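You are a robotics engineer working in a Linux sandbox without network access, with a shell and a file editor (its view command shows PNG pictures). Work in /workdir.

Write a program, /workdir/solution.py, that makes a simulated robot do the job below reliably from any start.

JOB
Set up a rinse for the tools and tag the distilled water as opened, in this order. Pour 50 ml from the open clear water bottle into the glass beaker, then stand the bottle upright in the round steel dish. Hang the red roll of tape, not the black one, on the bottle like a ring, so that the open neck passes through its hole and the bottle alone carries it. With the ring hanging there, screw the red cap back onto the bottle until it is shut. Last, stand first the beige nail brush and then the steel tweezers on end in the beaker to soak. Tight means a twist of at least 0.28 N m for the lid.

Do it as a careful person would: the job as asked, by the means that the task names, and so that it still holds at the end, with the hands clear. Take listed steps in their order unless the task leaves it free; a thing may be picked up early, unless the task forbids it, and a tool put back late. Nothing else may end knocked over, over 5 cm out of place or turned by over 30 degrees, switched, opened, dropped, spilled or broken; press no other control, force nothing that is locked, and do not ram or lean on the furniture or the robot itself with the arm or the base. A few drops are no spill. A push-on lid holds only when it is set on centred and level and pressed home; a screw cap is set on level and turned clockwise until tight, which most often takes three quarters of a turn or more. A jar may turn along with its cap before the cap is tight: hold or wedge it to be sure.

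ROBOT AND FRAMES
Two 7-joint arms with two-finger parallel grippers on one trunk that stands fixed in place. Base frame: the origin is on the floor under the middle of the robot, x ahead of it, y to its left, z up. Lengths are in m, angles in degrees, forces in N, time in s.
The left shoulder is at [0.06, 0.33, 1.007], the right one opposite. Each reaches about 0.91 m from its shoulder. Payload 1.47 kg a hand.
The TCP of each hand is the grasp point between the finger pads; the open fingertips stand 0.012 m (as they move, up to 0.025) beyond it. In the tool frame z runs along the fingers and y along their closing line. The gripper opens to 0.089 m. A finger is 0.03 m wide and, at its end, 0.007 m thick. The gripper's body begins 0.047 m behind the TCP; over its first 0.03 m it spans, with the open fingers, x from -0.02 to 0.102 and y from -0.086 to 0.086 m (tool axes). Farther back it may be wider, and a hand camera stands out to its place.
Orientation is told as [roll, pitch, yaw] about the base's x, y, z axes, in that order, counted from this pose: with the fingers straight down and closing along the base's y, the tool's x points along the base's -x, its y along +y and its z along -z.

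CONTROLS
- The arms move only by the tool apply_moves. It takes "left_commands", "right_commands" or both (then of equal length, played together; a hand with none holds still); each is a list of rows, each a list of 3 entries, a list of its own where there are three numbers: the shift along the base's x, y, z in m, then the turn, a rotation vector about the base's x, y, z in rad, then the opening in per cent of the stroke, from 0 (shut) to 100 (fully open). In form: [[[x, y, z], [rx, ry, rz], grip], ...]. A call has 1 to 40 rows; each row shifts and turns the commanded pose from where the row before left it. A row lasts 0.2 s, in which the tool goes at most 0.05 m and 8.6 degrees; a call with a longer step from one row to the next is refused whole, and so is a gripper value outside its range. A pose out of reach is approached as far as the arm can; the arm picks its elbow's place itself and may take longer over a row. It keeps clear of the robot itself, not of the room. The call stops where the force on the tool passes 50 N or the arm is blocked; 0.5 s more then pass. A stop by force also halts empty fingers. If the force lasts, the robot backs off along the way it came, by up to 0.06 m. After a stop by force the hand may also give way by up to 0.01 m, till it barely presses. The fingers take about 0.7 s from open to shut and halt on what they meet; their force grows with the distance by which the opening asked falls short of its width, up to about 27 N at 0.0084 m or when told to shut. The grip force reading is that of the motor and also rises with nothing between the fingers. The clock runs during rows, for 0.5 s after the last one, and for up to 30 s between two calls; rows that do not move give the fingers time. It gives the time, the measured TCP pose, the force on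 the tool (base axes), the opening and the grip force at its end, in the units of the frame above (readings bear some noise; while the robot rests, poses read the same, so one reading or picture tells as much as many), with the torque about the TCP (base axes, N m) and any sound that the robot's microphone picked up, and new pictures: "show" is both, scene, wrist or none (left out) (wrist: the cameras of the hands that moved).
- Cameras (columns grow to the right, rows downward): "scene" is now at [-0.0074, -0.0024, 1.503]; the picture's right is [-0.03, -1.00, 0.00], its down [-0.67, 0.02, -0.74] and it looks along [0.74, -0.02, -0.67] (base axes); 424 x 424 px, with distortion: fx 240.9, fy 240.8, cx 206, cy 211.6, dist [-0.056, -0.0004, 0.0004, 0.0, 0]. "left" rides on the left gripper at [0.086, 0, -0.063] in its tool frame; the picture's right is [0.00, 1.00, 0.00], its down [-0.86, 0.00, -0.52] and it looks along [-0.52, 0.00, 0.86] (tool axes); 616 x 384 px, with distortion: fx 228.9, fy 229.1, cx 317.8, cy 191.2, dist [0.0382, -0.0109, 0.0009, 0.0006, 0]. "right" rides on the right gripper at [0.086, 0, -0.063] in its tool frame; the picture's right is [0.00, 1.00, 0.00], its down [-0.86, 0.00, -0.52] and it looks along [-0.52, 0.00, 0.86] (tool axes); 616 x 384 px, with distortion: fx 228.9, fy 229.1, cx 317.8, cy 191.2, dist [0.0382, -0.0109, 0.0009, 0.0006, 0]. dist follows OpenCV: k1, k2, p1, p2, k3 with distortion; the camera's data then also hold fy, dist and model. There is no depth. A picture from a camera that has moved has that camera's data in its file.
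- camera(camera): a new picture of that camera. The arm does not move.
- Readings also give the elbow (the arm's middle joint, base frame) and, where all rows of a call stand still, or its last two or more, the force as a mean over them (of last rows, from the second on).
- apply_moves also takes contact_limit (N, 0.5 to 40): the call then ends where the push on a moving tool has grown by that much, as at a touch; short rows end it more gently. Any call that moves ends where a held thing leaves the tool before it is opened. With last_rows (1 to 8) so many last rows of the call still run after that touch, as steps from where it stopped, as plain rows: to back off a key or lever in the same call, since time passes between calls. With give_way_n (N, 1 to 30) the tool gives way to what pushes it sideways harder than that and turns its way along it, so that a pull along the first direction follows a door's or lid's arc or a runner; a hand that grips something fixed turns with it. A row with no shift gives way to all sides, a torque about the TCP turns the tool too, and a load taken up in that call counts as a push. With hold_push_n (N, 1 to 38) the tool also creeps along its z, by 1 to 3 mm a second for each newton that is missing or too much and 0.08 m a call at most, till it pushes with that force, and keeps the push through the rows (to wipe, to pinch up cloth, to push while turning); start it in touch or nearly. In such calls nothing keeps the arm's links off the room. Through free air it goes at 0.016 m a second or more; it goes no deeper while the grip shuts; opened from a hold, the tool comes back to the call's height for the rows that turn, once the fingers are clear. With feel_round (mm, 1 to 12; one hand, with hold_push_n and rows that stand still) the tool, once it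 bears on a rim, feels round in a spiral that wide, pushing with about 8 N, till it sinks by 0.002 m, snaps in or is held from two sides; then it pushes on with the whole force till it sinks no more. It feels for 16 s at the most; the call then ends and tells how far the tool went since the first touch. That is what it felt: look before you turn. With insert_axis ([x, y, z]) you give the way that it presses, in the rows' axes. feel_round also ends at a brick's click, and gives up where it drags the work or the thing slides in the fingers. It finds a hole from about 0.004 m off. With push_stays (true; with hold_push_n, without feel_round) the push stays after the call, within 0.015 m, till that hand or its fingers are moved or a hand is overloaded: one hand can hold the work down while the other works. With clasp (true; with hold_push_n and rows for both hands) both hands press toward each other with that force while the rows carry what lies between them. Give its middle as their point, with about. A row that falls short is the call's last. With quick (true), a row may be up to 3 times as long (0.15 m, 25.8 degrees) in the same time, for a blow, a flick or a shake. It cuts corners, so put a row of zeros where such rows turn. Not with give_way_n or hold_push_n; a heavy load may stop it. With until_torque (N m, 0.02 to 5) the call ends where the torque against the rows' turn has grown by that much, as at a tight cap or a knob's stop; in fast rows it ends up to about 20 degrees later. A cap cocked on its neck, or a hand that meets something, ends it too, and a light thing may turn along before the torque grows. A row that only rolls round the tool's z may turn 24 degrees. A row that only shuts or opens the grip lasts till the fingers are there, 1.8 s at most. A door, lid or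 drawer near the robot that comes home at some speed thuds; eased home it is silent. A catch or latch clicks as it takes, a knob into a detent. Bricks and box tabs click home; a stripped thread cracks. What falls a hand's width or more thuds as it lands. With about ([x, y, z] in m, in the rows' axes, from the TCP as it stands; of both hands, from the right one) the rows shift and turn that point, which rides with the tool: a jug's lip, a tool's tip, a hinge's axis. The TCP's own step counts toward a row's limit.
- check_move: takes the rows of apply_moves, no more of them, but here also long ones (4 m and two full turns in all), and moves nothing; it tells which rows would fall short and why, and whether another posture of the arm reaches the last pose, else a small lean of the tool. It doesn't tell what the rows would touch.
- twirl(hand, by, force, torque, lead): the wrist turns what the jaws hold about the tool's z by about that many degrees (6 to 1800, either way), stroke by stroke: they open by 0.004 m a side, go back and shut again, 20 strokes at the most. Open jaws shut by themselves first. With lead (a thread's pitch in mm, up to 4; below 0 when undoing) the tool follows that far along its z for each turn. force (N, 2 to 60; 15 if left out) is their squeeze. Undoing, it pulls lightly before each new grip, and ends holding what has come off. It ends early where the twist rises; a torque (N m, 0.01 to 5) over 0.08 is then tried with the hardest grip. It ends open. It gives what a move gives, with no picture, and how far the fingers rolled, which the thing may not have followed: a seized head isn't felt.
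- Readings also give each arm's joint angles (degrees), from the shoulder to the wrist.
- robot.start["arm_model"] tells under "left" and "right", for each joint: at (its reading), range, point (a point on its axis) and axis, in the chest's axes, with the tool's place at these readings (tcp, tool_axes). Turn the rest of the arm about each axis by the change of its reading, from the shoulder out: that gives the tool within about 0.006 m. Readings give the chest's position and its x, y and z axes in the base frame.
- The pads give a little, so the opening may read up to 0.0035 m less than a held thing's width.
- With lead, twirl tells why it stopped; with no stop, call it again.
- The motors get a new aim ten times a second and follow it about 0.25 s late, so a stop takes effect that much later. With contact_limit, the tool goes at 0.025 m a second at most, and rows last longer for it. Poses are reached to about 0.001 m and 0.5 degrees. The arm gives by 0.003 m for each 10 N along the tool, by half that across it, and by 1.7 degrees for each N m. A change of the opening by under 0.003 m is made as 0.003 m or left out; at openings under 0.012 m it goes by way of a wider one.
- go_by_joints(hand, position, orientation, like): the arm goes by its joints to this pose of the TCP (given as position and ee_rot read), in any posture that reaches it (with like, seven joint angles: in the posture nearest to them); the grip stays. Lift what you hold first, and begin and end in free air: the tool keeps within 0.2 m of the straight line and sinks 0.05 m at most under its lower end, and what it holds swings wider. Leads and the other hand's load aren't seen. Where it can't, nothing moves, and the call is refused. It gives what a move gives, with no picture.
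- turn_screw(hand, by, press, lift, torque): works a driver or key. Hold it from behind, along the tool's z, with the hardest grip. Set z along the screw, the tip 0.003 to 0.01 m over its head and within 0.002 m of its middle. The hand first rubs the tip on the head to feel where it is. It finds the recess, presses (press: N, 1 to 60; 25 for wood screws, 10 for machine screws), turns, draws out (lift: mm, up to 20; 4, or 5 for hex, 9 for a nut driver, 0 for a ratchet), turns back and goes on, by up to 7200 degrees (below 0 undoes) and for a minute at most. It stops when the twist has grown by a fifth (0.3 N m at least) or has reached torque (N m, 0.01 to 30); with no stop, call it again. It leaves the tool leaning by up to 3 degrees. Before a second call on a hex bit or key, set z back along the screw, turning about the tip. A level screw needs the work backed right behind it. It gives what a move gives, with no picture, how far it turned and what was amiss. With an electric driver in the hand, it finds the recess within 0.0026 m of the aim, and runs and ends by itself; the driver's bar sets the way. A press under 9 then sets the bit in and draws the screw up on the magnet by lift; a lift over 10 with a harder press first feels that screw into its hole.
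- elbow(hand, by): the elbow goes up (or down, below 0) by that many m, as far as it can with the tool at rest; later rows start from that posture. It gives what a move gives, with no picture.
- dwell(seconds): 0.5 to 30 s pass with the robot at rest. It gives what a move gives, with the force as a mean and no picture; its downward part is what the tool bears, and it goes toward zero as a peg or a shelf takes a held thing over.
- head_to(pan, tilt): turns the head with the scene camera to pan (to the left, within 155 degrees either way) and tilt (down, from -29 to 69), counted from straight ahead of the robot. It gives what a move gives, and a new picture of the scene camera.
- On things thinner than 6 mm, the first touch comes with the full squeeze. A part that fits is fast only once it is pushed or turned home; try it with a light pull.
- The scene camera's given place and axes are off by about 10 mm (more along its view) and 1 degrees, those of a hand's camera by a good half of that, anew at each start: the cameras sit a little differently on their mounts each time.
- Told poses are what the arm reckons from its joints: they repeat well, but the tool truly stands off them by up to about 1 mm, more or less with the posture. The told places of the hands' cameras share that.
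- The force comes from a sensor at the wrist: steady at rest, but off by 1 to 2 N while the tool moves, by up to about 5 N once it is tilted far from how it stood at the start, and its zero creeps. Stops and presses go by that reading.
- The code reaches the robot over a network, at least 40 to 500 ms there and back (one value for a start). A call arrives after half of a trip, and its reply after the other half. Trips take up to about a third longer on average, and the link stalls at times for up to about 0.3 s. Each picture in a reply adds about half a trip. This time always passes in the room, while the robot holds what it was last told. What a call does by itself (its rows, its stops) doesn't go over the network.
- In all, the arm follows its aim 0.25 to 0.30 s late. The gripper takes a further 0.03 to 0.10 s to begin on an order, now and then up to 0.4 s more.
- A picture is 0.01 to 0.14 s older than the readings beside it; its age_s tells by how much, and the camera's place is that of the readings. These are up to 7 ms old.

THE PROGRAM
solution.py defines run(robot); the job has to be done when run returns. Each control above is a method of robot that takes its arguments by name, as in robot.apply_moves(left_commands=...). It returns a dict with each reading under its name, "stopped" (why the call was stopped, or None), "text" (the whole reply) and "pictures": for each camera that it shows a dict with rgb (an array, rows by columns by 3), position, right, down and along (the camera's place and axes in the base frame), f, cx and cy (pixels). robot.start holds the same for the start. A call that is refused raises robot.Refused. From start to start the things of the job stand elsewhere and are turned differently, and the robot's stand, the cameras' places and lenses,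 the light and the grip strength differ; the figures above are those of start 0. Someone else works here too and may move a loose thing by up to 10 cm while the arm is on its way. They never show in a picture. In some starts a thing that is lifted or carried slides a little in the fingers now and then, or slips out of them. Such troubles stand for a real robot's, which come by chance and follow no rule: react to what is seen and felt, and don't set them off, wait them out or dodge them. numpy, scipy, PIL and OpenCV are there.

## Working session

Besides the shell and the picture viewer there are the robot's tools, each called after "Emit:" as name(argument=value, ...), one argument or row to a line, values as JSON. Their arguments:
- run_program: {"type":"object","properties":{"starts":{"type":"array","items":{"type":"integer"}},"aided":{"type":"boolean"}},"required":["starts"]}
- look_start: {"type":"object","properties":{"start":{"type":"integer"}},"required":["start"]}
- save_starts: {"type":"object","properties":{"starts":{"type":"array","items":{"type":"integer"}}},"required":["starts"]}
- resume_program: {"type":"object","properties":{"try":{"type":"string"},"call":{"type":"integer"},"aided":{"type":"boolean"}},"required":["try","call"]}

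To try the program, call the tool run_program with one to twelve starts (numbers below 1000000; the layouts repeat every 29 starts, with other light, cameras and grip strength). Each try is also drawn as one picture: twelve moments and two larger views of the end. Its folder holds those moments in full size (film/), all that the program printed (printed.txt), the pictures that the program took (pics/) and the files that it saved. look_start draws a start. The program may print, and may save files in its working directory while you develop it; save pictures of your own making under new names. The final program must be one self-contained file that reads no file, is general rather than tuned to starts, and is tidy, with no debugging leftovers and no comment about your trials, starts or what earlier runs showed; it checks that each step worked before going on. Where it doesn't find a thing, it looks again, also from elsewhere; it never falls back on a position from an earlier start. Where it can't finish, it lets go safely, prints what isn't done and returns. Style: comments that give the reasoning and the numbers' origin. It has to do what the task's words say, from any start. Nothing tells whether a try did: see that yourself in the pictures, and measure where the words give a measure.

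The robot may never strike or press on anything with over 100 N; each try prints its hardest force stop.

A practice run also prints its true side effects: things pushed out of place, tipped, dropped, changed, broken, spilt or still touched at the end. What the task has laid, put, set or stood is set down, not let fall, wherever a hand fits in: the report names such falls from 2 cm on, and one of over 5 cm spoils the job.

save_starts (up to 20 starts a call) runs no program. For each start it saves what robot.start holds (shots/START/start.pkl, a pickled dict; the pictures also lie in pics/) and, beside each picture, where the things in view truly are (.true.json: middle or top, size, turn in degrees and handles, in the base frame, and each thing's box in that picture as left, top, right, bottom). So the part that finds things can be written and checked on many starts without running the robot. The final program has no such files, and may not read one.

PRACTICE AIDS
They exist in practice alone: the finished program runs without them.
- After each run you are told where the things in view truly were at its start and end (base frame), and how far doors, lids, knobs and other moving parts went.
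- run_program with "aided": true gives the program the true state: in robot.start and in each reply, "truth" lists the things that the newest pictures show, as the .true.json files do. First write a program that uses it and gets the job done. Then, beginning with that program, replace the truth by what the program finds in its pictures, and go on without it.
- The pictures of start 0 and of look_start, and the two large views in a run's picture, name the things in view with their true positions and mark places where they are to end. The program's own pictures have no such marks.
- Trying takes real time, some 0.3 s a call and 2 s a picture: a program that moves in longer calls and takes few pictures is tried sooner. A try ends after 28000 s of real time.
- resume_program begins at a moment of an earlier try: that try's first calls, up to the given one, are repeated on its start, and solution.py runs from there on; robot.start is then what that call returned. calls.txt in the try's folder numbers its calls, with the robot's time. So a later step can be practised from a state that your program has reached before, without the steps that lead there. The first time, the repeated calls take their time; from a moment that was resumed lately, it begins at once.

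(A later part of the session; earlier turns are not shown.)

```bash
cd /workdir && cat src/f_job.py
```

```text
# ------------------------------------------------------------------------------------- pouring

AMOUNT = 50.0                # ml
ML = 0.00981                 # what a millilitre of water weighs
EMPTY_BOTTLE = 0.5           # N; with it, the model below has 2.25 N begin to run at 92 degrees
RISE = 0.000298              # of the water for each ml: the beaker's 25 ml marks are 7.45 mm apart
FIRST_SEEN = 3.0             # ml; a thinner film shows only as a few glints
WATER = replace(BEAKER, outlines=[Outline(circle(0.0327, 0, 60), 'redness', -0.008)])


def first_drop(weight):
    """The tilt at which a bottle of this weight begins to run: where its water reaches the lip."""
    heights, step = np.linspace(0.003, BOTTLE_H, 120, retstep=True)
    radii = np.interp(heights, [SHOULDER_H, NECK_H], [BOTTLE_R - 0.001, MOUTH_R - 0.003])
    tilts = np.arange(110, 30, -0.5)
    level = radii[-1] - (BOTTLE_H - heights) / np.tan(np.radians(tilts))[:, None]
    level = np.clip(level / radii, -1, 1)
    kept = (radii ** 2 * (np.arccos(level) - level * np.sqrt(1 - level ** 2))).sum(1) * step * 1e6
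    return np.interp((weight - EMPTY_BOTTLE) / ML, kept, tilts)


def gauge(view, beaker):
    """The ml in the beaker, read from the height of the water's greenish surface; or None.

    The error in the beaker's place shifts all readings from one viewpoint alike, by some 3 ml.
    The surface has a redness 0.03 to 0.04 below that of its surroundings, the dry floor 0.018 at most.
    """
    facing = pose(beaker[:3, 3], turn(UP, bearing(beaker[:3, 3] - view.camera[:3, 3])))
    surface, support = max((fit(WATER, [view], shifted(facing, height * UP), np.array([0, 0.004, 0.01, 0, 0, 0]))
                            for height in (0.006, 0.013, 0.02)), key=lambda fitted: fitted[1])
    inside, outside = (np.median(sample(view.redness, view.project(apply(surface, circle(radius)))))
                       for radius in (0.026, 0.042))
    if support < 0.65 or outside - inside < 0.023:
        return None
    return (surface[2, 3] - beaker[2, 3] - BEAKER_FLOOR) / RISE


def likelihood(error, spread):
    """Near to a normal density, but with tails that a stray reading cannot empty."""
    return (1 + (error / spread) ** 2 / 6) ** -3.5


class Stream:
    """How much has run out: many guesses at how the bottle runs, weighed against what is measured.

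    As gauged on this bottle, each degree beyond the first drop lets out 30 ml in the end, and
    what is still to come falls off with a time constant of 5.6 s.
    """
    PER_DEGREE, FADE = 30, 5.6

    def __init__(self, onset):
        self.chance = np.random.default_rng(0)
        off, (a, b) = self.chance.uniform(-3, 3, 40000), self.chance.normal(size=(2, 40000))
        self.onset, self.weights = onset + off, likelihood(off, 0.35)
        self.per_degree, self.fade = self.PER_DEGREE * np.exp(0.1 * a), self.FADE * np.exp(0.15 * b)
        self.out = np.zeros(len(off))
        self.gauge_error = None  # of the readings from the present viewpoint

    def mean(self, values):
        return np.average(values, weights=self.weights)

    @property
    def amount(self):
        return self.mean(self.out)

    def to_come(self, tilt):
        return np.maximum(self.per_degree * (tilt - self.onset) - self.out, 0)

    def tilt_for(self, more):
        """The tilt that would let out so much more in the end."""
        return self.mean(self.onset + (self.out + more) / self.per_degree)

    def seconds_for(self, more, tilt):
        return -self.FADE * np.log(1 - more / max(self.mean(self.to_come(tilt)), 1.2 * more))

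    def ran(self, tilt, seconds):
        self.out += self.to_come(tilt) * (1 - np.exp(-seconds / self.fade))
        self.onset += self.chance.normal(0, 0.07, len(self.onset))       # the bottle shifts in the pads

    def weighed(self, loss):
        self.weights *= likelihood(loss - self.out, 5)

    def gauged(self, reading):
        """The first reading comes soon after the last dry one, which brackets the gauge's error."""
        too_little = 1 - ramp(self.out, FIRST_SEEN - 2, FIRST_SEEN + 2)
        if reading is None:
            self.weights *= too_little + 0.2                             # or the picture was poor
            return
        if self.gauge_error is None:
            self.weights *= (1.01 - too_little) * likelihood(reading - self.out, 3.5)
            self.gauge_error = np.clip(reading - self.amount, -10, 10)
        else:
            self.weights *= likelihood(reading - self.gauge_error - self.out, 1.5)
        self.out[:] = reading - self.gauge_error


# ------------------------------------------------------------------------------------- the job

HOLD_H = 0.11                    # where the bottle is held for its cap, clear of the other hand
RING_H = 0.202                   # the tape's underside, once it rests on the bottle's shoulder
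CAP_SET_H = 0.227                # the cap's rim, once it is set on the thread


class Job(Cell):
    """The steps. Each can be begun again after a Trouble, and then does what is still missing."""

    def __init__(self, robot):
        super().__init__(robot)
        self.stream = None       # what is known of the water that has run out
        self.tare = 0.0          # what the right hand weighs when it is empty
        self.brush = None        # how it stands, in the beaker's axes
        self.gap = None          # from the beaker's axis to the room beside the brush

    def dish_poses(self, azimuth):
        """With the bottle over the dish, where its foot clears the beaker too, and down in it."""
        hand, dish = self.right, self.where(DISH)
        down = pose(dish[:3, 3] + DISH_FLOOR * UP, hand.upright(2, azimuth))
        return hand.carrying(at_height(down, BENCH + BEAKER_H + 0.02)), hand.carrying(down)

    def within_reach(self, dish):
        """The nearest place in which the right hand can stand the bottle and the left one cap it.

        The distances from the shoulders are 2.5 cm less than the arms' models allow for that.
        """
        for hand, reach in ((self.right, 0.875), (self.left, 0.62)):
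            out = (dish[:3, 3] - hand.arm.points[0]) * [1, 1, 0]
            dish = shifted(dish, -unit(out) * max(np.linalg.norm(out) - reach, 0))
        return dish

    def draw_dish_near(self):
        """If the dish is out of reach, the left hand hooks its shut fingers in and draws it back."""
        hand, dish = self.left, self.where(DISH)
        pull = difference(dish, self.within_reach(dish))[0]
        if np.linalg.norm(pull) < 0.018:
            return
        with suppress(NoWay):
            self.park(self.right)
        options = []
        for yaw, pitch in product(range(0, 360, 30), (0, 20, -20)):
            tips = pose(dish[:3, 3] + (DISH_FLOOR + 0.012) * UP, from_angles([0, pitch, yaw]))
            tool = shifted(backed(tips, tip_reach(0)), 0.025 * unit(pull))
            end = shifted(tool, pull + 0.027 * unit(pull))       # they meet the wall 0.052 from its middle
            options.append(Option([Leg(backed(tool, 0.09), 0)] + [
                Leg(p, 0, near=(DISH,)) for p in (tool, end, shifted(end, 0.08 * UP - 0.02 * unit(pull)))],
                abs(pitch) / 50))
        over, down, end, out = (leg.tool for leg in self.go(hand, options, 'to the dish').legs)
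        self.confirm(DISH, hand.look())
        hand.way_out = [over]
        if hand.touch(down, step=0.005) > 0.004:
            raise Trouble('the fingers met something on their way into the dish')
        hand.way_out = [out]
        hand.move(end, step=0.008)
        self.places[DISH] = shifted(dish, pull)

    def take_bottle(self):
        hand = self.right
        if hand.holds is BOTTLE:
            return
        bottle, dish = self.where(BOTTLE), self.within_reach(self.where(DISH))

        def then(tool):
            # The posture cannot be changed later, so it has to allow the pour and the dish too.
            lifted = shifted(tool, 0.13 * UP)
            over = pose([*dish[:2, 3], lifted[2, 3]],
                        axes_from(heading(bearing(dish[:3, 3] - hand.arm.points[0]) + 5), UP))
            return [Leg(p, 0.07, near=(BOTTLE,))
                    for p in (lifted, lifted @ pose(axes=turn(UP, 105)), lifted, over)]

        self.reach_for(hand, BOTTLE, side_grasps(GRASP_H, bearing(bottle[:3, 3] - hand.arm.points[0])),
                       then)
        self.tare = hand.weight()
        self.lift(hand, BOTTLE)

    def spout(self, azimuth, tilt, back=0.0):
        """The tool's pose that holds the bottle at this tilt, with its lip over the beaker.

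        The heights keep the bottle's side 2 cm from the rim. Drawn back, the hand is higher than the
        beaker; the camera sees all of the rim from 8 cm back, and the water too from 16 cm.
        """
        hand, along, right = self.right, heading(azimuth), heading(azimuth - 90)
        roll = turn(along, tilt)
        height = np.interp(tilt, [0, 45, 70, 80, 90], [0.27, 0.19, 0.06, 0.035, 0.022])
        lip = self.where(BEAKER)[:3, 3] + (BEAKER_H + height) * UP - 0.005 * right
        if back:
            lip += 0.03 * right - back * along + np.interp(tilt, [45, 70], [0, 0.065]) * UP
        return hand.carrying(pose(lip - roll @ (BOTTLE_H * UP + MOUTH_R * right),
                                  roll @ hand.upright(2, azimuth)))

    def pour(self):
        hand = self.right
        self.take_bottle()
        onset = first_drop(hand.weight() - self.tare)
        self.stream = self.stream or Stream(onset)
        self.where(BEAKER)
        self.park(self.left)
        rest = onset - 3 - 0.15 * abs(onset - 92)       # the model is surest near 92 degrees
        steep = min(70, rest - 10)

        def lead_in(azimuth):
            return [self.spout(azimuth, tilt, 0.08) for tilt in (0, steep * 0.65, steep)]

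        options = [Option([hand.leg(tool) for tool in lead_in(azimuth) + [self.spout(azimuth, steep, 0.16)]]
                          + [hand.leg(self.spout(azimuth, tilt), (BEAKER,)) for tilt in (steep, onset + 6)],
                          abs(azimuth - 15) / 100, azimuth) for azimuth in range(-30, 81, 10)]
        azimuth = self.go(hand, options, 'to the beaker').note
        hand.way_out = lead_in(azimuth)[::-1]
        hand.move(*lead_in(azimuth)[1:], step=0.03, degrees=6)
        self.confirm(BEAKER, hand.look(), trust=0.4)
        self.fill(azimuth, (steep, (steep + rest) / 2, rest))
        print(f'poured {self.stream.amount:.0f} ml')
        hand.back_out()

    def fill(self, azimuth, tilts):
        """Let out a little at a time, and draw back in between to see how high the water stands."""
        hand, stream, way_out = self.right, self.stream, self.right.way_out
        beaker, viewpoint = self.places[BEAKER], self.spout(azimuth, tilts[0], 0.16)
        stream.gauge_error, full = None, None
        for _ in range(15):
            hand.move(viewpoint, step=0.025)
            hand.way_out = way_out
            view = hand.look()
            self.glance(view)
            stream.gauged(gauge(view, beaker))
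            if stream.amount > AMOUNT - 1.5:
                return
            hand.way_out = [self.spout(azimuth, tilts[0])] + way_out
            hand.move(*(self.spout(azimuth, tilt) for tilt in tilts), step=0.02, degrees=3)
            weight = hand.weight()
            full = full or weight + stream.amount * ML
            stream.weighed((full - weight) / ML)
            self.confirm(BEAKER, hand.look(), trust=0)
            hand.move(self.spout(azimuth, tilts[-1]))
            # Sips until the water shows; then four fifths of what is missing, as a run may give more.
            unseen = stream.gauge_error is None and stream.amount < 10
            if stream.amount < AMOUNT - 1.5:
                self.let_run(azimuth, tilts[-1], 2.5 if unseen else 0.8 * (AMOUNT - stream.amount))
            hand.move(*(self.spout(azimuth, tilt) for tilt in tilts[-2::-1]), step=0.02, degrees=4)
        raise Trouble('no more water comes out of the bottle')

    def let_run(self, azimuth, rest, more):
        """Tilt as if for 8 ml more than is wanted, and back to `rest` in time.

        The wrist misses a tilt by up to 0.3 degrees, so the time follows from the tilt as it reads.
        Going back at once leaves the water 1.3 s, and each row that stands still 0.2 s more.
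        """
        hand, stream = self.right, self.stream
        hand.move(self.spout(azimuth, stream.tilt_for(more + 8)), degrees=3)
        tilt, began = lean(hand.thing), self.readings['t']
        still = max(round((stream.seconds_for(more, tilt) - 1.3) / 0.2), 0)
        hand.move(*[hand.tool] * still, self.spout(azimuth, rest), degrees=3)
        stream.ran(tilt, self.readings['t'] - began)

    def stand_bottle(self):
        if BOTTLE not in self.delivered:
            self.set_in_dish()

        def seen(view):
            views = [self.clear_view(v) for v in (view, self.left.look())]
            place = track(BOTTLE, views, self.places[BOTTLE])
            if place is not None:
                self.places[BOTTLE] = place
            return place is not None

        self.verify(BOTTLE, self.right, shifted(self.where(BOTTLE), SHOULDER_H * UP), seen,
                    'the bottle is not standing in the dish')
        if apart(self.places[BOTTLE], self.places[DISH]) > DISH_FLOOR_R - BOTTLE_R:
            self.delivered.discard(BOTTLE)
            raise Trouble('the bottle is not standing on the flat of the dish')

    def set_in_dish(self):
        """The bottle hides the dish from its own hand, so the other hand's camera guides it."""
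        hand = self.right
        self.take_bottle()
        self.draw_dish_near()
        self.park(self.left)
        options = [Option([hand.leg(over), hand.leg(down, (DISH,)),
                           Leg(backed(down, 0.13), STROKE, near=(DISH,))], abs(azimuth - 42) / 100, azimuth)
                   for azimuth in range(0, 91, 10) for over, down in [self.dish_poses(azimuth)]]
        azimuth = self.go(hand, options, 'to the dish').note
        self.confirm(DISH, self.watch(self.left, self.places[DISH][:3, 3] + DISH_H * UP))
        hand.look()
        over, down = self.dish_poses(azimuth)
        hand.way_out = [over]
        hand.move(shifted(down, (DISH_H - DISH_FLOOR + 0.012) * UP), step=0.025)
        self.confirm(DISH, self.left.look())
        hand.look()
        short = hand.touch(shifted(self.dish_poses(azimuth)[1], -0.012 * UP), step=0.004)
        if not 0.002 < short < 0.022:
            raise Trouble('the bottle did not meet the floor of the dish')
        self.places[BOTTLE] = pose([*hand.thing[:2, 3], BENCH + DISH_FLOOR])
        self.deliver(hand, STROKE, backed(hand.tool, 0.13))

    def deliver(self, hand, opening, *way_out):
        self.delivered.add(hand.holds)
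        hand.way_out = list(way_out)
        hand.release(opening)
        hand.back_out()

    def on_neck(self, azimuth, height, back=0.0):
        """The left tool's pose with its load on the bottle's axis; `back` is away from the camera."""
        hand, bottle = self.left, self.places[BOTTLE]
        return hand.carrying(pose(bottle[:3, 3] + height * UP - back * heading(azimuth),
                                  hand.upright(0, azimuth)))

    def bring_to_neck(self, lowest, roll=0):
        """Bring the left hand's load over the neck, with the camera looking straight down on it."""
        hand, options = self.left, []
        for azimuth in range(0, 360, 15):
            over = self.on_neck(azimuth, BOTTLE_H + 0.025)
            legs = [hand.leg(self.on_neck(azimuth, BOTTLE_H + 0.04, 0.05))]
            legs += [hand.leg(over @ pose(axes=turn(UP, a)), (BOTTLE,)) for a in (-roll, roll, 0)]
            options.append(Option(legs + [hand.leg(self.on_neck(azimuth, lowest), (BOTTLE,))], 0, azimuth))
        return self.go(hand, options, 'to the neck').note

    def lower_on_neck(self, azimuth, seat):
        """Lower the load over the neck until it rests. Returns how far above its seat that is."""
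        hand = self.left
        hand.move(self.on_neck(azimuth, BOTTLE_H + 0.009), step=0.02)
        hand.way_out = [shifted(hand.tool, 0.03 * UP)]
        hand.look()
        hand.move(self.on_neck(azimuth, BOTTLE_H + 0.004))
        return hand.touch(self.on_neck(azimuth, seat - 0.008)) - 0.008

    def hang_tape(self):
        hand = self.left
        if TAPE not in self.delivered:
            self.where(BOTTLE)
            self.take(hand, TAPE, top_grasps(TAPE, 0.005))
            azimuth = self.bring_to_neck(RING_H)
            self.confirm(BOTTLE, hand.look())
            if abs(self.lower_on_neck(azimuth, RING_H)) > 0.007:
                raise Trouble('the tape did not come down on the shoulder of the bottle')
            self.deliver(hand, STROKE, self.on_neck(azimuth, BOTTLE_H + 0.025),
                         self.on_neck(azimuth, BOTTLE_H + 0.04, 0.05))
        self.verify(TAPE, hand, shifted(self.places[BOTTLE], RING_H * UP), self.see_ring,
                    'the tape is not hanging on the bottle')

    def see_ring(self, view):
        """Whether the tape hangs on the bottle. It centres itself, so it marks the neck too."""
        before = self.places[BOTTLE]
        ring = track(TAPE, [self.clear_view(view)], shifted(before, RING_H * UP))
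        if ring is not None:
            self.places[BOTTLE] = shifted(ring, -RING_H * UP)
            if apart(ring, before) > MOVED:
                raise Trouble('the bottle had been moved')
        return ring is not None

    def screw_cap(self):
        hand, helper = self.left, self.right
        if CAP in self.delivered:
            return
        self.take(hand, CAP, top_grasps(CAP, 0.009))
        azimuth = self.bring_to_neck(CAP_SET_H, roll=60)
        if not self.see_ring(hand.look()):
            raise Trouble('the ring is no longer to be seen on the bottle')
        self.hold_bottle()
        self.see_ring(hand.look())                # the fingers draw the bottle to their middle
        if self.lower_on_neck(azimuth, CAP_SET_H) > 0.008:
            hand.play(rows_through([hand.tool] * 3, 0), hold_push_n=5, feel_round=4)
        if abs(hand.thing[2, 3] - self.places[BOTTLE][2, 3] - CAP_SET_H) > 0.007:
            raise Trouble('the cap did not come down on the thread')
        self.tighten()
        self.deliver(hand, GRIPS[CAP].opening, *hand.way_out)
        helper.release(STROKE)
        helper.back_out()

    def tighten(self):
        """Turn the cap until it resists with 0.4 N m, safely above the 0.28 that count as tight.

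        That takes about three quarters of a turn. A cap that is cocked on its thread resists much
        sooner, and is taken off again.
        """
        hand, turned = self.left, dict(hand='left', force=25)
        reply = hand.command('twirl', by=900, torque=0.4, lead=3, **turned)
        if 'torque' not in (reply['stopped'] or '') or abs(reply['fingers rolled']) < 180:
            hand.command('twirl', by=-540, torque=0.6, lead=-3, **turned)
            raise Trouble('the cap did not screw down tight')

    def hold_bottle(self):
        hand = self.right
        options = [Option([Leg(backed(tool, 0.13, 0.03), STROKE),
                           Leg(tool, STROKE, near=(BOTTLE,))], cost, grasp)
                   for cost, grasp in side_grasps(HOLD_H, 42) for tool in [self.places[BOTTLE] @ grasp]]
        grasp = self.go(hand, options, 'to the bottle').note
        hand.way_out = [backed(self.places[BOTTLE] @ grasp, 0.11), hand.tool]
        self.see_ring(self.left.look())
        hand.move(backed(self.places[BOTTLE] @ grasp, 0.07), step=0.03)
        if hand.touch(self.places[BOTTLE] @ grasp, force=3, step=0.005) > 0.004:
            raise Trouble('the fingers met something on their way to the bottle')
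        hand.seize(BOTTLE)

    def on_end(self, size, azimuth, offset, height):
        """The right tool's pose with its load upended, the free end this far over the beaker's floor."""
        hand = self.right
        free = -np.sign(inverse(hand.grasp)[0, 3])
        axes = axes_from(heading(azimuth), -free * UP)
        end = self.places[BEAKER][:3, 3] + offset + (BEAKER_FLOOR + height) * UP
        return hand.carrying(pose(end - axes @ [free * size[0] / 2, 0, size[2] / 2], axes))

    def soak(self, kind, size, grasps, offset, play):
        """Stand a tool in the beaker, `offset(azimuth)` from its axis. Returns the tool's pose."""
        hand, over = self.right, BEAKER_H + 0.015
        self.take(hand, kind, grasps)
        self.where(BEAKER)
        self.park(self.left)
        options = []
        for azimuth in range(0, 360, 20):
            above, inside = (self.on_end(size, azimuth, offset(azimuth), h) for h in (over, 0.01))
            # A camera below the fingers sees all of the rim from a little way back and up; one
            # above them has to look past them.
            shifts = ([0.06 * heading(azimuth) + 0.05 * UP] if above[2, 0] < 0 else
                      [0.09 * heading(azimuth) + side * 0.12 * above[:3, 1] for side in (1, -1)])
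            options += [Option([hand.leg(shifted(above, shift)), hand.leg(above), hand.leg(inside, (BEAKER,)),
                                Leg(backed(inside, 0.06, 0.06), hand.width + play, near=(BEAKER,))], 0, azimuth)
                        for shift in shifts]
        azimuth = self.go(hand, options, 'to the beaker').note
        self.confirm(BEAKER, hand.look(), trust=0.5)
        hand.move(self.on_end(size, azimuth, offset(azimuth), over), step=0.025)
        hand.way_out = [hand.tool]
        hand.look()
        # The brush is hardly longer than the beaker is deep, so a finger meets the rim while its
        # end is still 1 to 2 cm over the floor. The tweezers reach the floor.
        height = hand.touch(self.on_end(size, azimuth, offset(azimuth), -0.008), step=0.004) - 0.008
        if not -0.007 < height < 0.024:
            raise Trouble(f'the {kind.name} did not come down to the floor of the beaker')
        standing = shifted(hand.thing, -height * UP)
        self.let_go_in_beaker(play)
        return standing

    def let_go_in_beaker(self, play):
        """Open the fingers by `play`. Where they reach into the beaker, they first rise for room."""
        hand, opening = self.right, self.right.width + play
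        fingers = placed(hand.tool, finger_spheres(hand.width))
        inside = BENCH + BEAKER_H - (fingers[:, 2] - fingers[:, 3]).min()
        for rise in (0.001 + 0.3 * max(inside, 0), 0.008, 0.008):
            hand.move(shifted(hand.tool, rise * UP))
            hand.move(opening=opening)
            if hand.width > opening - 0.0015:
                break
            hand.move(opening=0)                  # wedged in the rim, they would lift the beaker
        self.deliver(hand, opening, backed(hand.tool, 0.04, 0.01), backed(hand.tool, 0.06, 0.06))

    def soak_brush(self):
        if NAIL_BRUSH not in self.delivered:
            if not self.right.holds:
                self.where(NAIL_BRUSH)
            ways = [(0.7, 72, -1, 0.024), (0.9, 82, -1, 0.022), (1.1, 92, -1, 0.021)]
            if self.guise(NAIL_BRUSH) is not BRUSH_ON_BACK:    # there, only steep fingers reach its wood
                ways += [(0, 50, 1, 0.027), (0.2, 42, 1, 0.027), (0.2, 60, 1, 0.026)]
            grasps = [(cost, end_grasp(NAIL_BRUSH, BRUSH[0], end, tilt, camera, depth, 0.003))
                      for end in (1, -1) for cost, tilt, camera, depth in ways]
            # Its bristles go near the wall, which leaves room behind its flat back.
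            standing = self.soak(NAIL_BRUSH, BRUSH, grasps, lambda azimuth: -0.004 * heading(azimuth), 0.0055)
            self.brush = inverse(self.places[BEAKER]) @ standing
        self.verify(NAIL_BRUSH, self.right, shifted(self.where(BEAKER), BEAKER_H * UP), self.see_brush,
                    'the nail brush is not standing in the beaker', from_here=False)

    def see_brush(self, view):
        """Whether the brush stands in the beaker. Also finds the widest room beside it."""
        beaker = self.confirm(BEAKER, view)
        place, support = fit(self.guise(NAIL_BRUSH), [view], beaker @ self.brush,
                             np.array([0.001, 0.006, 0.006, 0.2, 0.08, 0.08]), slack=0.012)
        if support > 0.4:
            spots = circle(0.022)
            lines = apply(inverse(place) @ beaker, spots[:, None] + np.outer([0.005, BEAKER_H], UP))
            outside = np.maximum(abs(lines - BRUSH[2] / 2 * UP) - BRUSH / 2, 0)
            self.gap = spots[np.argmax(np.linalg.norm(outside, axis=2).min(1))]
        return support > 0.4

    def soak_tweezers(self):
        if STEEL_TWEEZERS not in self.delivered:
            # They lie only 9 mm high, so the fingertips go right down to the bench.
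            grasps = [(cost, end_grasp(STEEL_TWEEZERS, TWEEZERS[0], -1, tilt, camera, 0.021, 0.0005))
                      for cost, tilt, camera in ((0, 90, -1), (0.4, 80, -1), (0.6, 100, -1), (1, 70, -1),
                                                 (1.5, 60, 1))]
            self.soak(STEEL_TWEEZERS, TWEEZERS, grasps, lambda azimuth: self.gap, 0.018)
        # They were felt on the beaker's floor, but hardly show there; on the bench they would.
        view = self.watch(self.right, self.where(BEAKER)[:3, 3] + BEAKER_H * UP, (0.2, 0.26), 10)
        beaker = self.confirm(BEAKER, view)
        fallen = find(STEEL_TWEEZERS, [view], beaker[:2, 3] + [[-0.16], [0.16]])
        if fallen is not None and apart(fallen, beaker) > 0.06:
            self.delivered.discard(STEEL_TWEEZERS)
            self.places[STEEL_TWEEZERS] = fallen
            raise Trouble('the tweezers have fallen beside the beaker')

    def clear_hands(self):
        for hand in self.hands:
            self.park(hand)

    def recover(self, regrasp):
        """Bring both hands back into free air. The left goes first, as it works above the right."""
        for hand in self.hands:
            if not hand.holds and hand.opening == 0:
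                hand.release(min(hand.width + 0.02, STROKE))
            hand.back_out()
        for hand in self.hands:
            if hand.holds and regrasp:
                self.put_down(hand)


def persist(job, name, step):
    """Try a step up to seven times. After every third failure, what is held is taken anew."""
    for failures in range(7):
        try:
            if failures:
                job.recover(regrasp=failures % 3 == 0)
            step()
            return True
        except Trouble as trouble:
            print(f'{name}: {trouble}')
    return False


def run(robot):
    job = Job(robot)
    steps = [('look the bench over', job.survey),
             ('pour 50 ml into the beaker', job.pour),
             ('stand the bottle in the dish', job.stand_bottle),
             ('hang the red tape on the bottle', job.hang_tape),
             ('screw the cap on', job.screw_cap),
             ('stand the nail brush in the beaker', job.soak_brush),
             ('stand the tweezers in the beaker', job.soak_tweezers)]
    while steps and persist(job, *steps[0]):
        steps.pop(0)
    persist(job, 'let go', lambda: job.recover(regrasp=True))
    persist(job, 'take the hands away', job.clear_hands)
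    print('not done: ' + '; '.join(name for name, _ in steps) if steps else 'done')
```

```bash
cd /workdir && cat dev/fake.py
```

```text
# kinematic stand-in for the robot: tests planning and flow without rendering
from core import *
import traceback
def layout(i):
    T={}
    for c in ['scene','left','right']:
        for t in json.load(open(f'/workdir/shots/{i}/pics/000_{c}.true.json'))['things']: T[t['name']]=t
    P={}
    for k,n in NAMES.items():
        t=T.get(n,T.get('lab '+n))
        if t: P[k]=pose([*t.get('centre',t.get('top'))[:2],BENCH],turn(UP,t['yaw']*k.long))
    low=min(p[0,3] for k,p in P.items()); edge=0.45 if low<0.525 else 0.5 if low<0.575 else 0.55
    if CAP not in P:
        d=P[DISH][:3,3]; x=edge+0.08; P[CAP]=pose([x,d[1]-np.sqrt(max(0.14**2-(d[0]-x)**2,0)),BENCH])
    return P,edge
class FakeView:
    def __init__(s,picture,eye,tool,width): s.eye=eye; s.tool=tool
    def without(s,b): return s
class Fake:
    class Refused(Exception): pass
    def __init__(s,i,moves=0,seed=0):
        s.start=st=pickle.load(open(f'/workdir/shots/{i}/start.pkl','rb')); s.P,s.edge=layout(i); s.rng=np.random.default_rng(seed*100+i)
        s.arm={h:Arm(st,h) for h in HANDS}; s.q={h:np.radians(st[h+'_joint angles']) for h in HANDS}; s.w={h:0.089 for h in HANDS}; s.held={h:None for h in HANDS}
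        s.t=0; s.poured=0; pre=s.rng.choice(7,int(os.environ.get('R',0)),replace=False) if 'R' in os.environ else []
        for j in pre: s.shove(KINDS[j])
        s.notes=[]; s.movable=set(s.rng.choice(7,moves,replace=False)); s.ncalls=0; s.swings=0; s.fixed=set(); s.carry={}
    def tool(s,h): return s.arm[h].forward(s.q[h][None])[0][0]
    def reply(s,**kw):
        r=dict(t=s.t,stopped=None,text='',pictures={h:None for h in HANDS}); s.ncalls+=1
        for h in HANDS:
            T=s.tool(h); W=(2.25-s.poured*ML)*(s.held[h] is not None and s.held[h][0] is BOTTLE)
            r.update({h+'_position':T[:3,3],h+'_ee_rot':to_angles(T[:3,:3]),h+'_gripper_width':s.w[h],h+'_joint angles':np.degrees(s.q[h]),h+'_ft_force':np.array([0,0,-W+s.rng.normal()*.04]),h+'_torque':np.zeros(3),h+'_mean force':np.array([0,0,-W+s.rng.normal()*.012])})
        r.update(kw); return r
    def shove(s,k,far=(.05,.1),spin=0,gap=.015,start=None):
        cols=lambda k,p:np.array([[*apply(p,x*X)[:2],r] for x,r,h in k.columns])
        for _ in range(300):
            p=shifted(s.P[k] if start is None else start,heading(s.rng.uniform(0,360))*s.rng.uniform(*far))@pose(axes=turn(UP,spin*s.rng.uniform(-180,180))); a=cols(k,p)
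            if s.edge+k.radius*.6<p[0,3]<min(0.78,s.edge+0.3) and -0.52<p[1,3]<0.63 and all((np.linalg.norm(a[:,None,:2]-b[:,:2],axis=2)-a[:,2:]-b[:,2]).min()>gap for o,q in s.P.items() if o is not k for b in [cols(o,q)]): s.P[k]=p; break
    def tick(s,dt):
        s.t+=dt
        for h in HANDS:
            if s.held[h]:
                k=s.held[h][0]; s.P[k]=s.tool(h)@s.held[h][1]; b=placed(s.P[k],np.array(k.spheres))
                if k.long and apart(pose(b[:,:3].mean(0)),s.P[BEAKER])>.025: s.carry.setdefault(k.name[:2],[]).append((dt,(b[:,2]+b[:,3]).max()-BENCH,b[:,0].mean()-s.edge))
            for j in list(s.movable):
                k=KINDS[j]
                if k not in s.fixed and np.linalg.norm(s.tool(h)[:3,3]-s.P[k][:3,3])<0.27 and s.t>15:
                    s.movable.discard(j)
                    s.shove(k); s.notes.append('moved '+k.name)
        s.poured+=max((lean(s.P[BOTTLE])-91.9)*27-s.poured,0)*(1-np.exp(-dt/3.6))
    def track(s,h,q,cmd,row):
        n=max(1,int(np.ceil(max(np.linalg.norm(row[0])/.03,np.linalg.norm(row[1])/.15)))); ok=True
        for _ in range(n):
            cmd=pose(cmd[:3,3]+np.array(row[0])/n,Rotation.from_rotvec(np.array(row[1])/n).as_matrix()@cmd[:3,:3]); qq,o=s.arm[h].solve(cmd[None],q[None],8); q=qq[0]; ok&=o[0]
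        return q,cmd,ok
    def check_move(s,**kw):
        (key,rows),=kw.items(); h=key[:-9]; q=s.q[h]; cmd=s.tool(h); assert len(rows)<=40
        for row in rows:
            q,cmd,ok=s.track(h,q,cmd,row)
            if not ok: return {h+' hand would fall short':'x'}
        return {}
    def apply_moves(s,left_commands=None,right_commands=None,show=None,contact_limit=None,**kw):
        R={h:r for h,r in zip(HANDS,(left_commands,right_commands)) if r}; cmd={h:s.tool(h) for h in R}; n=len(list(R.values())[0]); assert n<=40
        for i in range(n):
            for h,rows in R.items():
                row=rows[i]; assert np.linalg.norm(row[0])<=.05 and np.linalg.norm(row[1])<=np.radians(8.6) and 0<=row[2]<=100,row
                s.q[h],cmd[h],ok=s.track(h,s.q[h],cmd[h],row); w=row[2]*STROKE/100
                if w<s.w[h]-1e-6 and not s.held[h] and w<1e-6:
                    tip=backed(s.tool(h),-0.01)[:3,3]
                    for k,p in s.P.items():
                        if k in GRIPS and k not in s.fixed and sphere_gap(np.r_[tip,0][None],placed(p,np.array(k.spheres)))<0.015:
                            w=GRIPS[k].width
                            if not(k is BOTTLE and TAPE in s.fixed): s.held[h]=(k,inverse(s.tool(h))@p)
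                            break
                    s.w[h]=w
                elif w>1e-6:
                    if s.held[h]: 
                        if s.P[s.held[h][0]][2,3]<.755 and lean(s.P[s.held[h][0]])<5: s.notes.append('laid '+s.held[h][0].name); s.P[s.held[h][0]][2,3]=BENCH
                        elif s.held[h][0] is not BOTTLE: s.fixed.add(s.held[h][0])
                        else: s.fixed|={DISH}; s.movable.discard(0)
                    s.held[h]=None; s.w[h]=w
                if s.held[h]: s.movable.discard(KINDS.index(s.held[h][0]))
            s.tick(0.2); d=(backed(s.tool('left'),-.025)[:3,3]-s.P[DISH][:3,3])
            if s.w['left']==0 and d[2]<.04 and .052<np.hypot(*d[:2])<.07: s.P[DISH]=shifted(s.P[DISH],unit(d*[1,1,0])*(np.hypot(*d[:2])-.052)); s.notes+=['laid dish']*('laid dish' not in s.notes)
            if contact_limit and s.held[h]:
                k=s.held[h][0]; z=s.P[k][2,3]
                if z<({BOTTLE:.764,TAPE:.966,CAP:.991,NAIL_BRUSH:.81,STEEL_TWEEZERS:.814}[k] if apart(s.P[k],s.P[BEAKER if k.long else DISH])<.05 else BENCH)+.001: s.tick(.7); return s.reply(stopped='touch')
        s.tick(.7); return s.reply()
    def go_by_joints(s,hand,position,orientation,like): s.q[hand]=np.radians(like); s.tick(3); s.swings+=1; return s.reply()
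    def camera(s,camera): s.tick(.3); return dict(t=s.t,pictures={h:None for h in HANDS})
    def dwell(s,seconds): s.tick(seconds+.3); return s.reply()
    def twirl(s,hand,**kw): s.tick(30); s.w[hand]=.0515; s.held[hand]=None; s.fixed.add(CAP); return s.reply(stopped='torque',**{'fingers rolled':300})
def simulate(i,moves=0,seed=0,verbose=False):
    F=Fake(i,moves,seed)
    def canon(k,p): return p if k.long or lean(p)>20 else pose(p[:3,3])
    def fit(kind,views,guess,spread,about=None,slack=0):
        p=F.P[kind]
        if np.linalg.norm(p[:3,3]-guess[:3,3])>0.014: return guess,0.
        return pose(p[:3,3],guess[:3,:3]),1.
    C.View=FakeView; C.calibrate=lambda v:1000; C.learn_wood=lambda v:None; C.bench_area=lambda v:np.array([[F.edge,-.55],[F.edge+.36,.7]])
    C.fit=fit; C.refine=lambda k,v,g:fit(k,v,g,0); C.finds=lambda k,v,a,floor=BENCH:[(1,canon(k,F.P[k]))] if k in F.P and abs(F.P[k][2,3]-floor)<.02 else []; C.bench_map=lambda v,f,h,a:(np.ones(np.ceil((a[1]-a[0])/CELL).astype(int)[::-1],np.float32),None)
    out=[]; C.print=lambda *a:out.append(' '.join(map(str,a)))
    go=C.Cell.go
    def go2(self,hand,options,purpose):
        t0=time.time(); n=F.swings; t=F.t
        try: r=go(self,hand,options,purpose)
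        finally:
            if verbose: print(f'  {hand.name} {purpose} cpu {time.time()-t0:.1f} t {F.t-t:.1f} swings {F.swings-n}',np.degrees(hand.posture).round(),hand.tool[:3,3])
        return r
    lift=C.Cell.lift; once=set()
    def lift2(self,hand,kind):
        lift(self,hand,kind)
        if kind not in once and kind.name[:3] in os.environ.get('P',''): once.add(kind); self.put_down(hand); raise Trouble('x')
    def lift3(self,hand,kind):
        lift2(self,hand,kind)
        if kind not in once and kind.name[:3] in os.environ.get('D',''):
            once.add(kind); F.held[hand.name]=None; F.w[hand.name]=0; F.shove(kind,(0,.16),1,0.0,at_height(pose(F.P[BEAKER if kind.long else DISH][:3,3]),BENCH)); F.P[kind]=at_height(F.P[kind],BENCH); hand.move(shifted(hand.tool,.03*UP))
    C.Cell.lift=lift3
    C.Cell.go=go2; t0=time.time()
    try: C.run(F)
    except Exception: out.append(traceback.format_exc())
    C.Cell.go=go; C.Cell.lift=lift
    print(i,f'cpu {time.time()-t0:.0f} t {F.t:.0f} calls {F.ncalls} swings {F.swings} ml {F.poured:.0f}',*[] if os.environ.get('P') or os.environ.get('D') or os.environ.get('R') else [f'{k}: t{c[:,0].sum():.0f} risk {(c[:,0]*ramp(1.5*c[:,1]-.05-c[:,2],0,.2)).sum():.1f}' for k,c in F.carry.items() for c in [np.array(c)]],F.notes,[o for o in out if not o.startswith('poured') and not o.endswith(': x')],flush=True)
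if __name__=='__main__':
    a=sys.argv[1:]; moves=int(os.environ.get('M',0))
    for i in (map(int,a) if a else range(29)): simulate(i,moves,int(os.environ.get('S',0)),len(a)==1)
```

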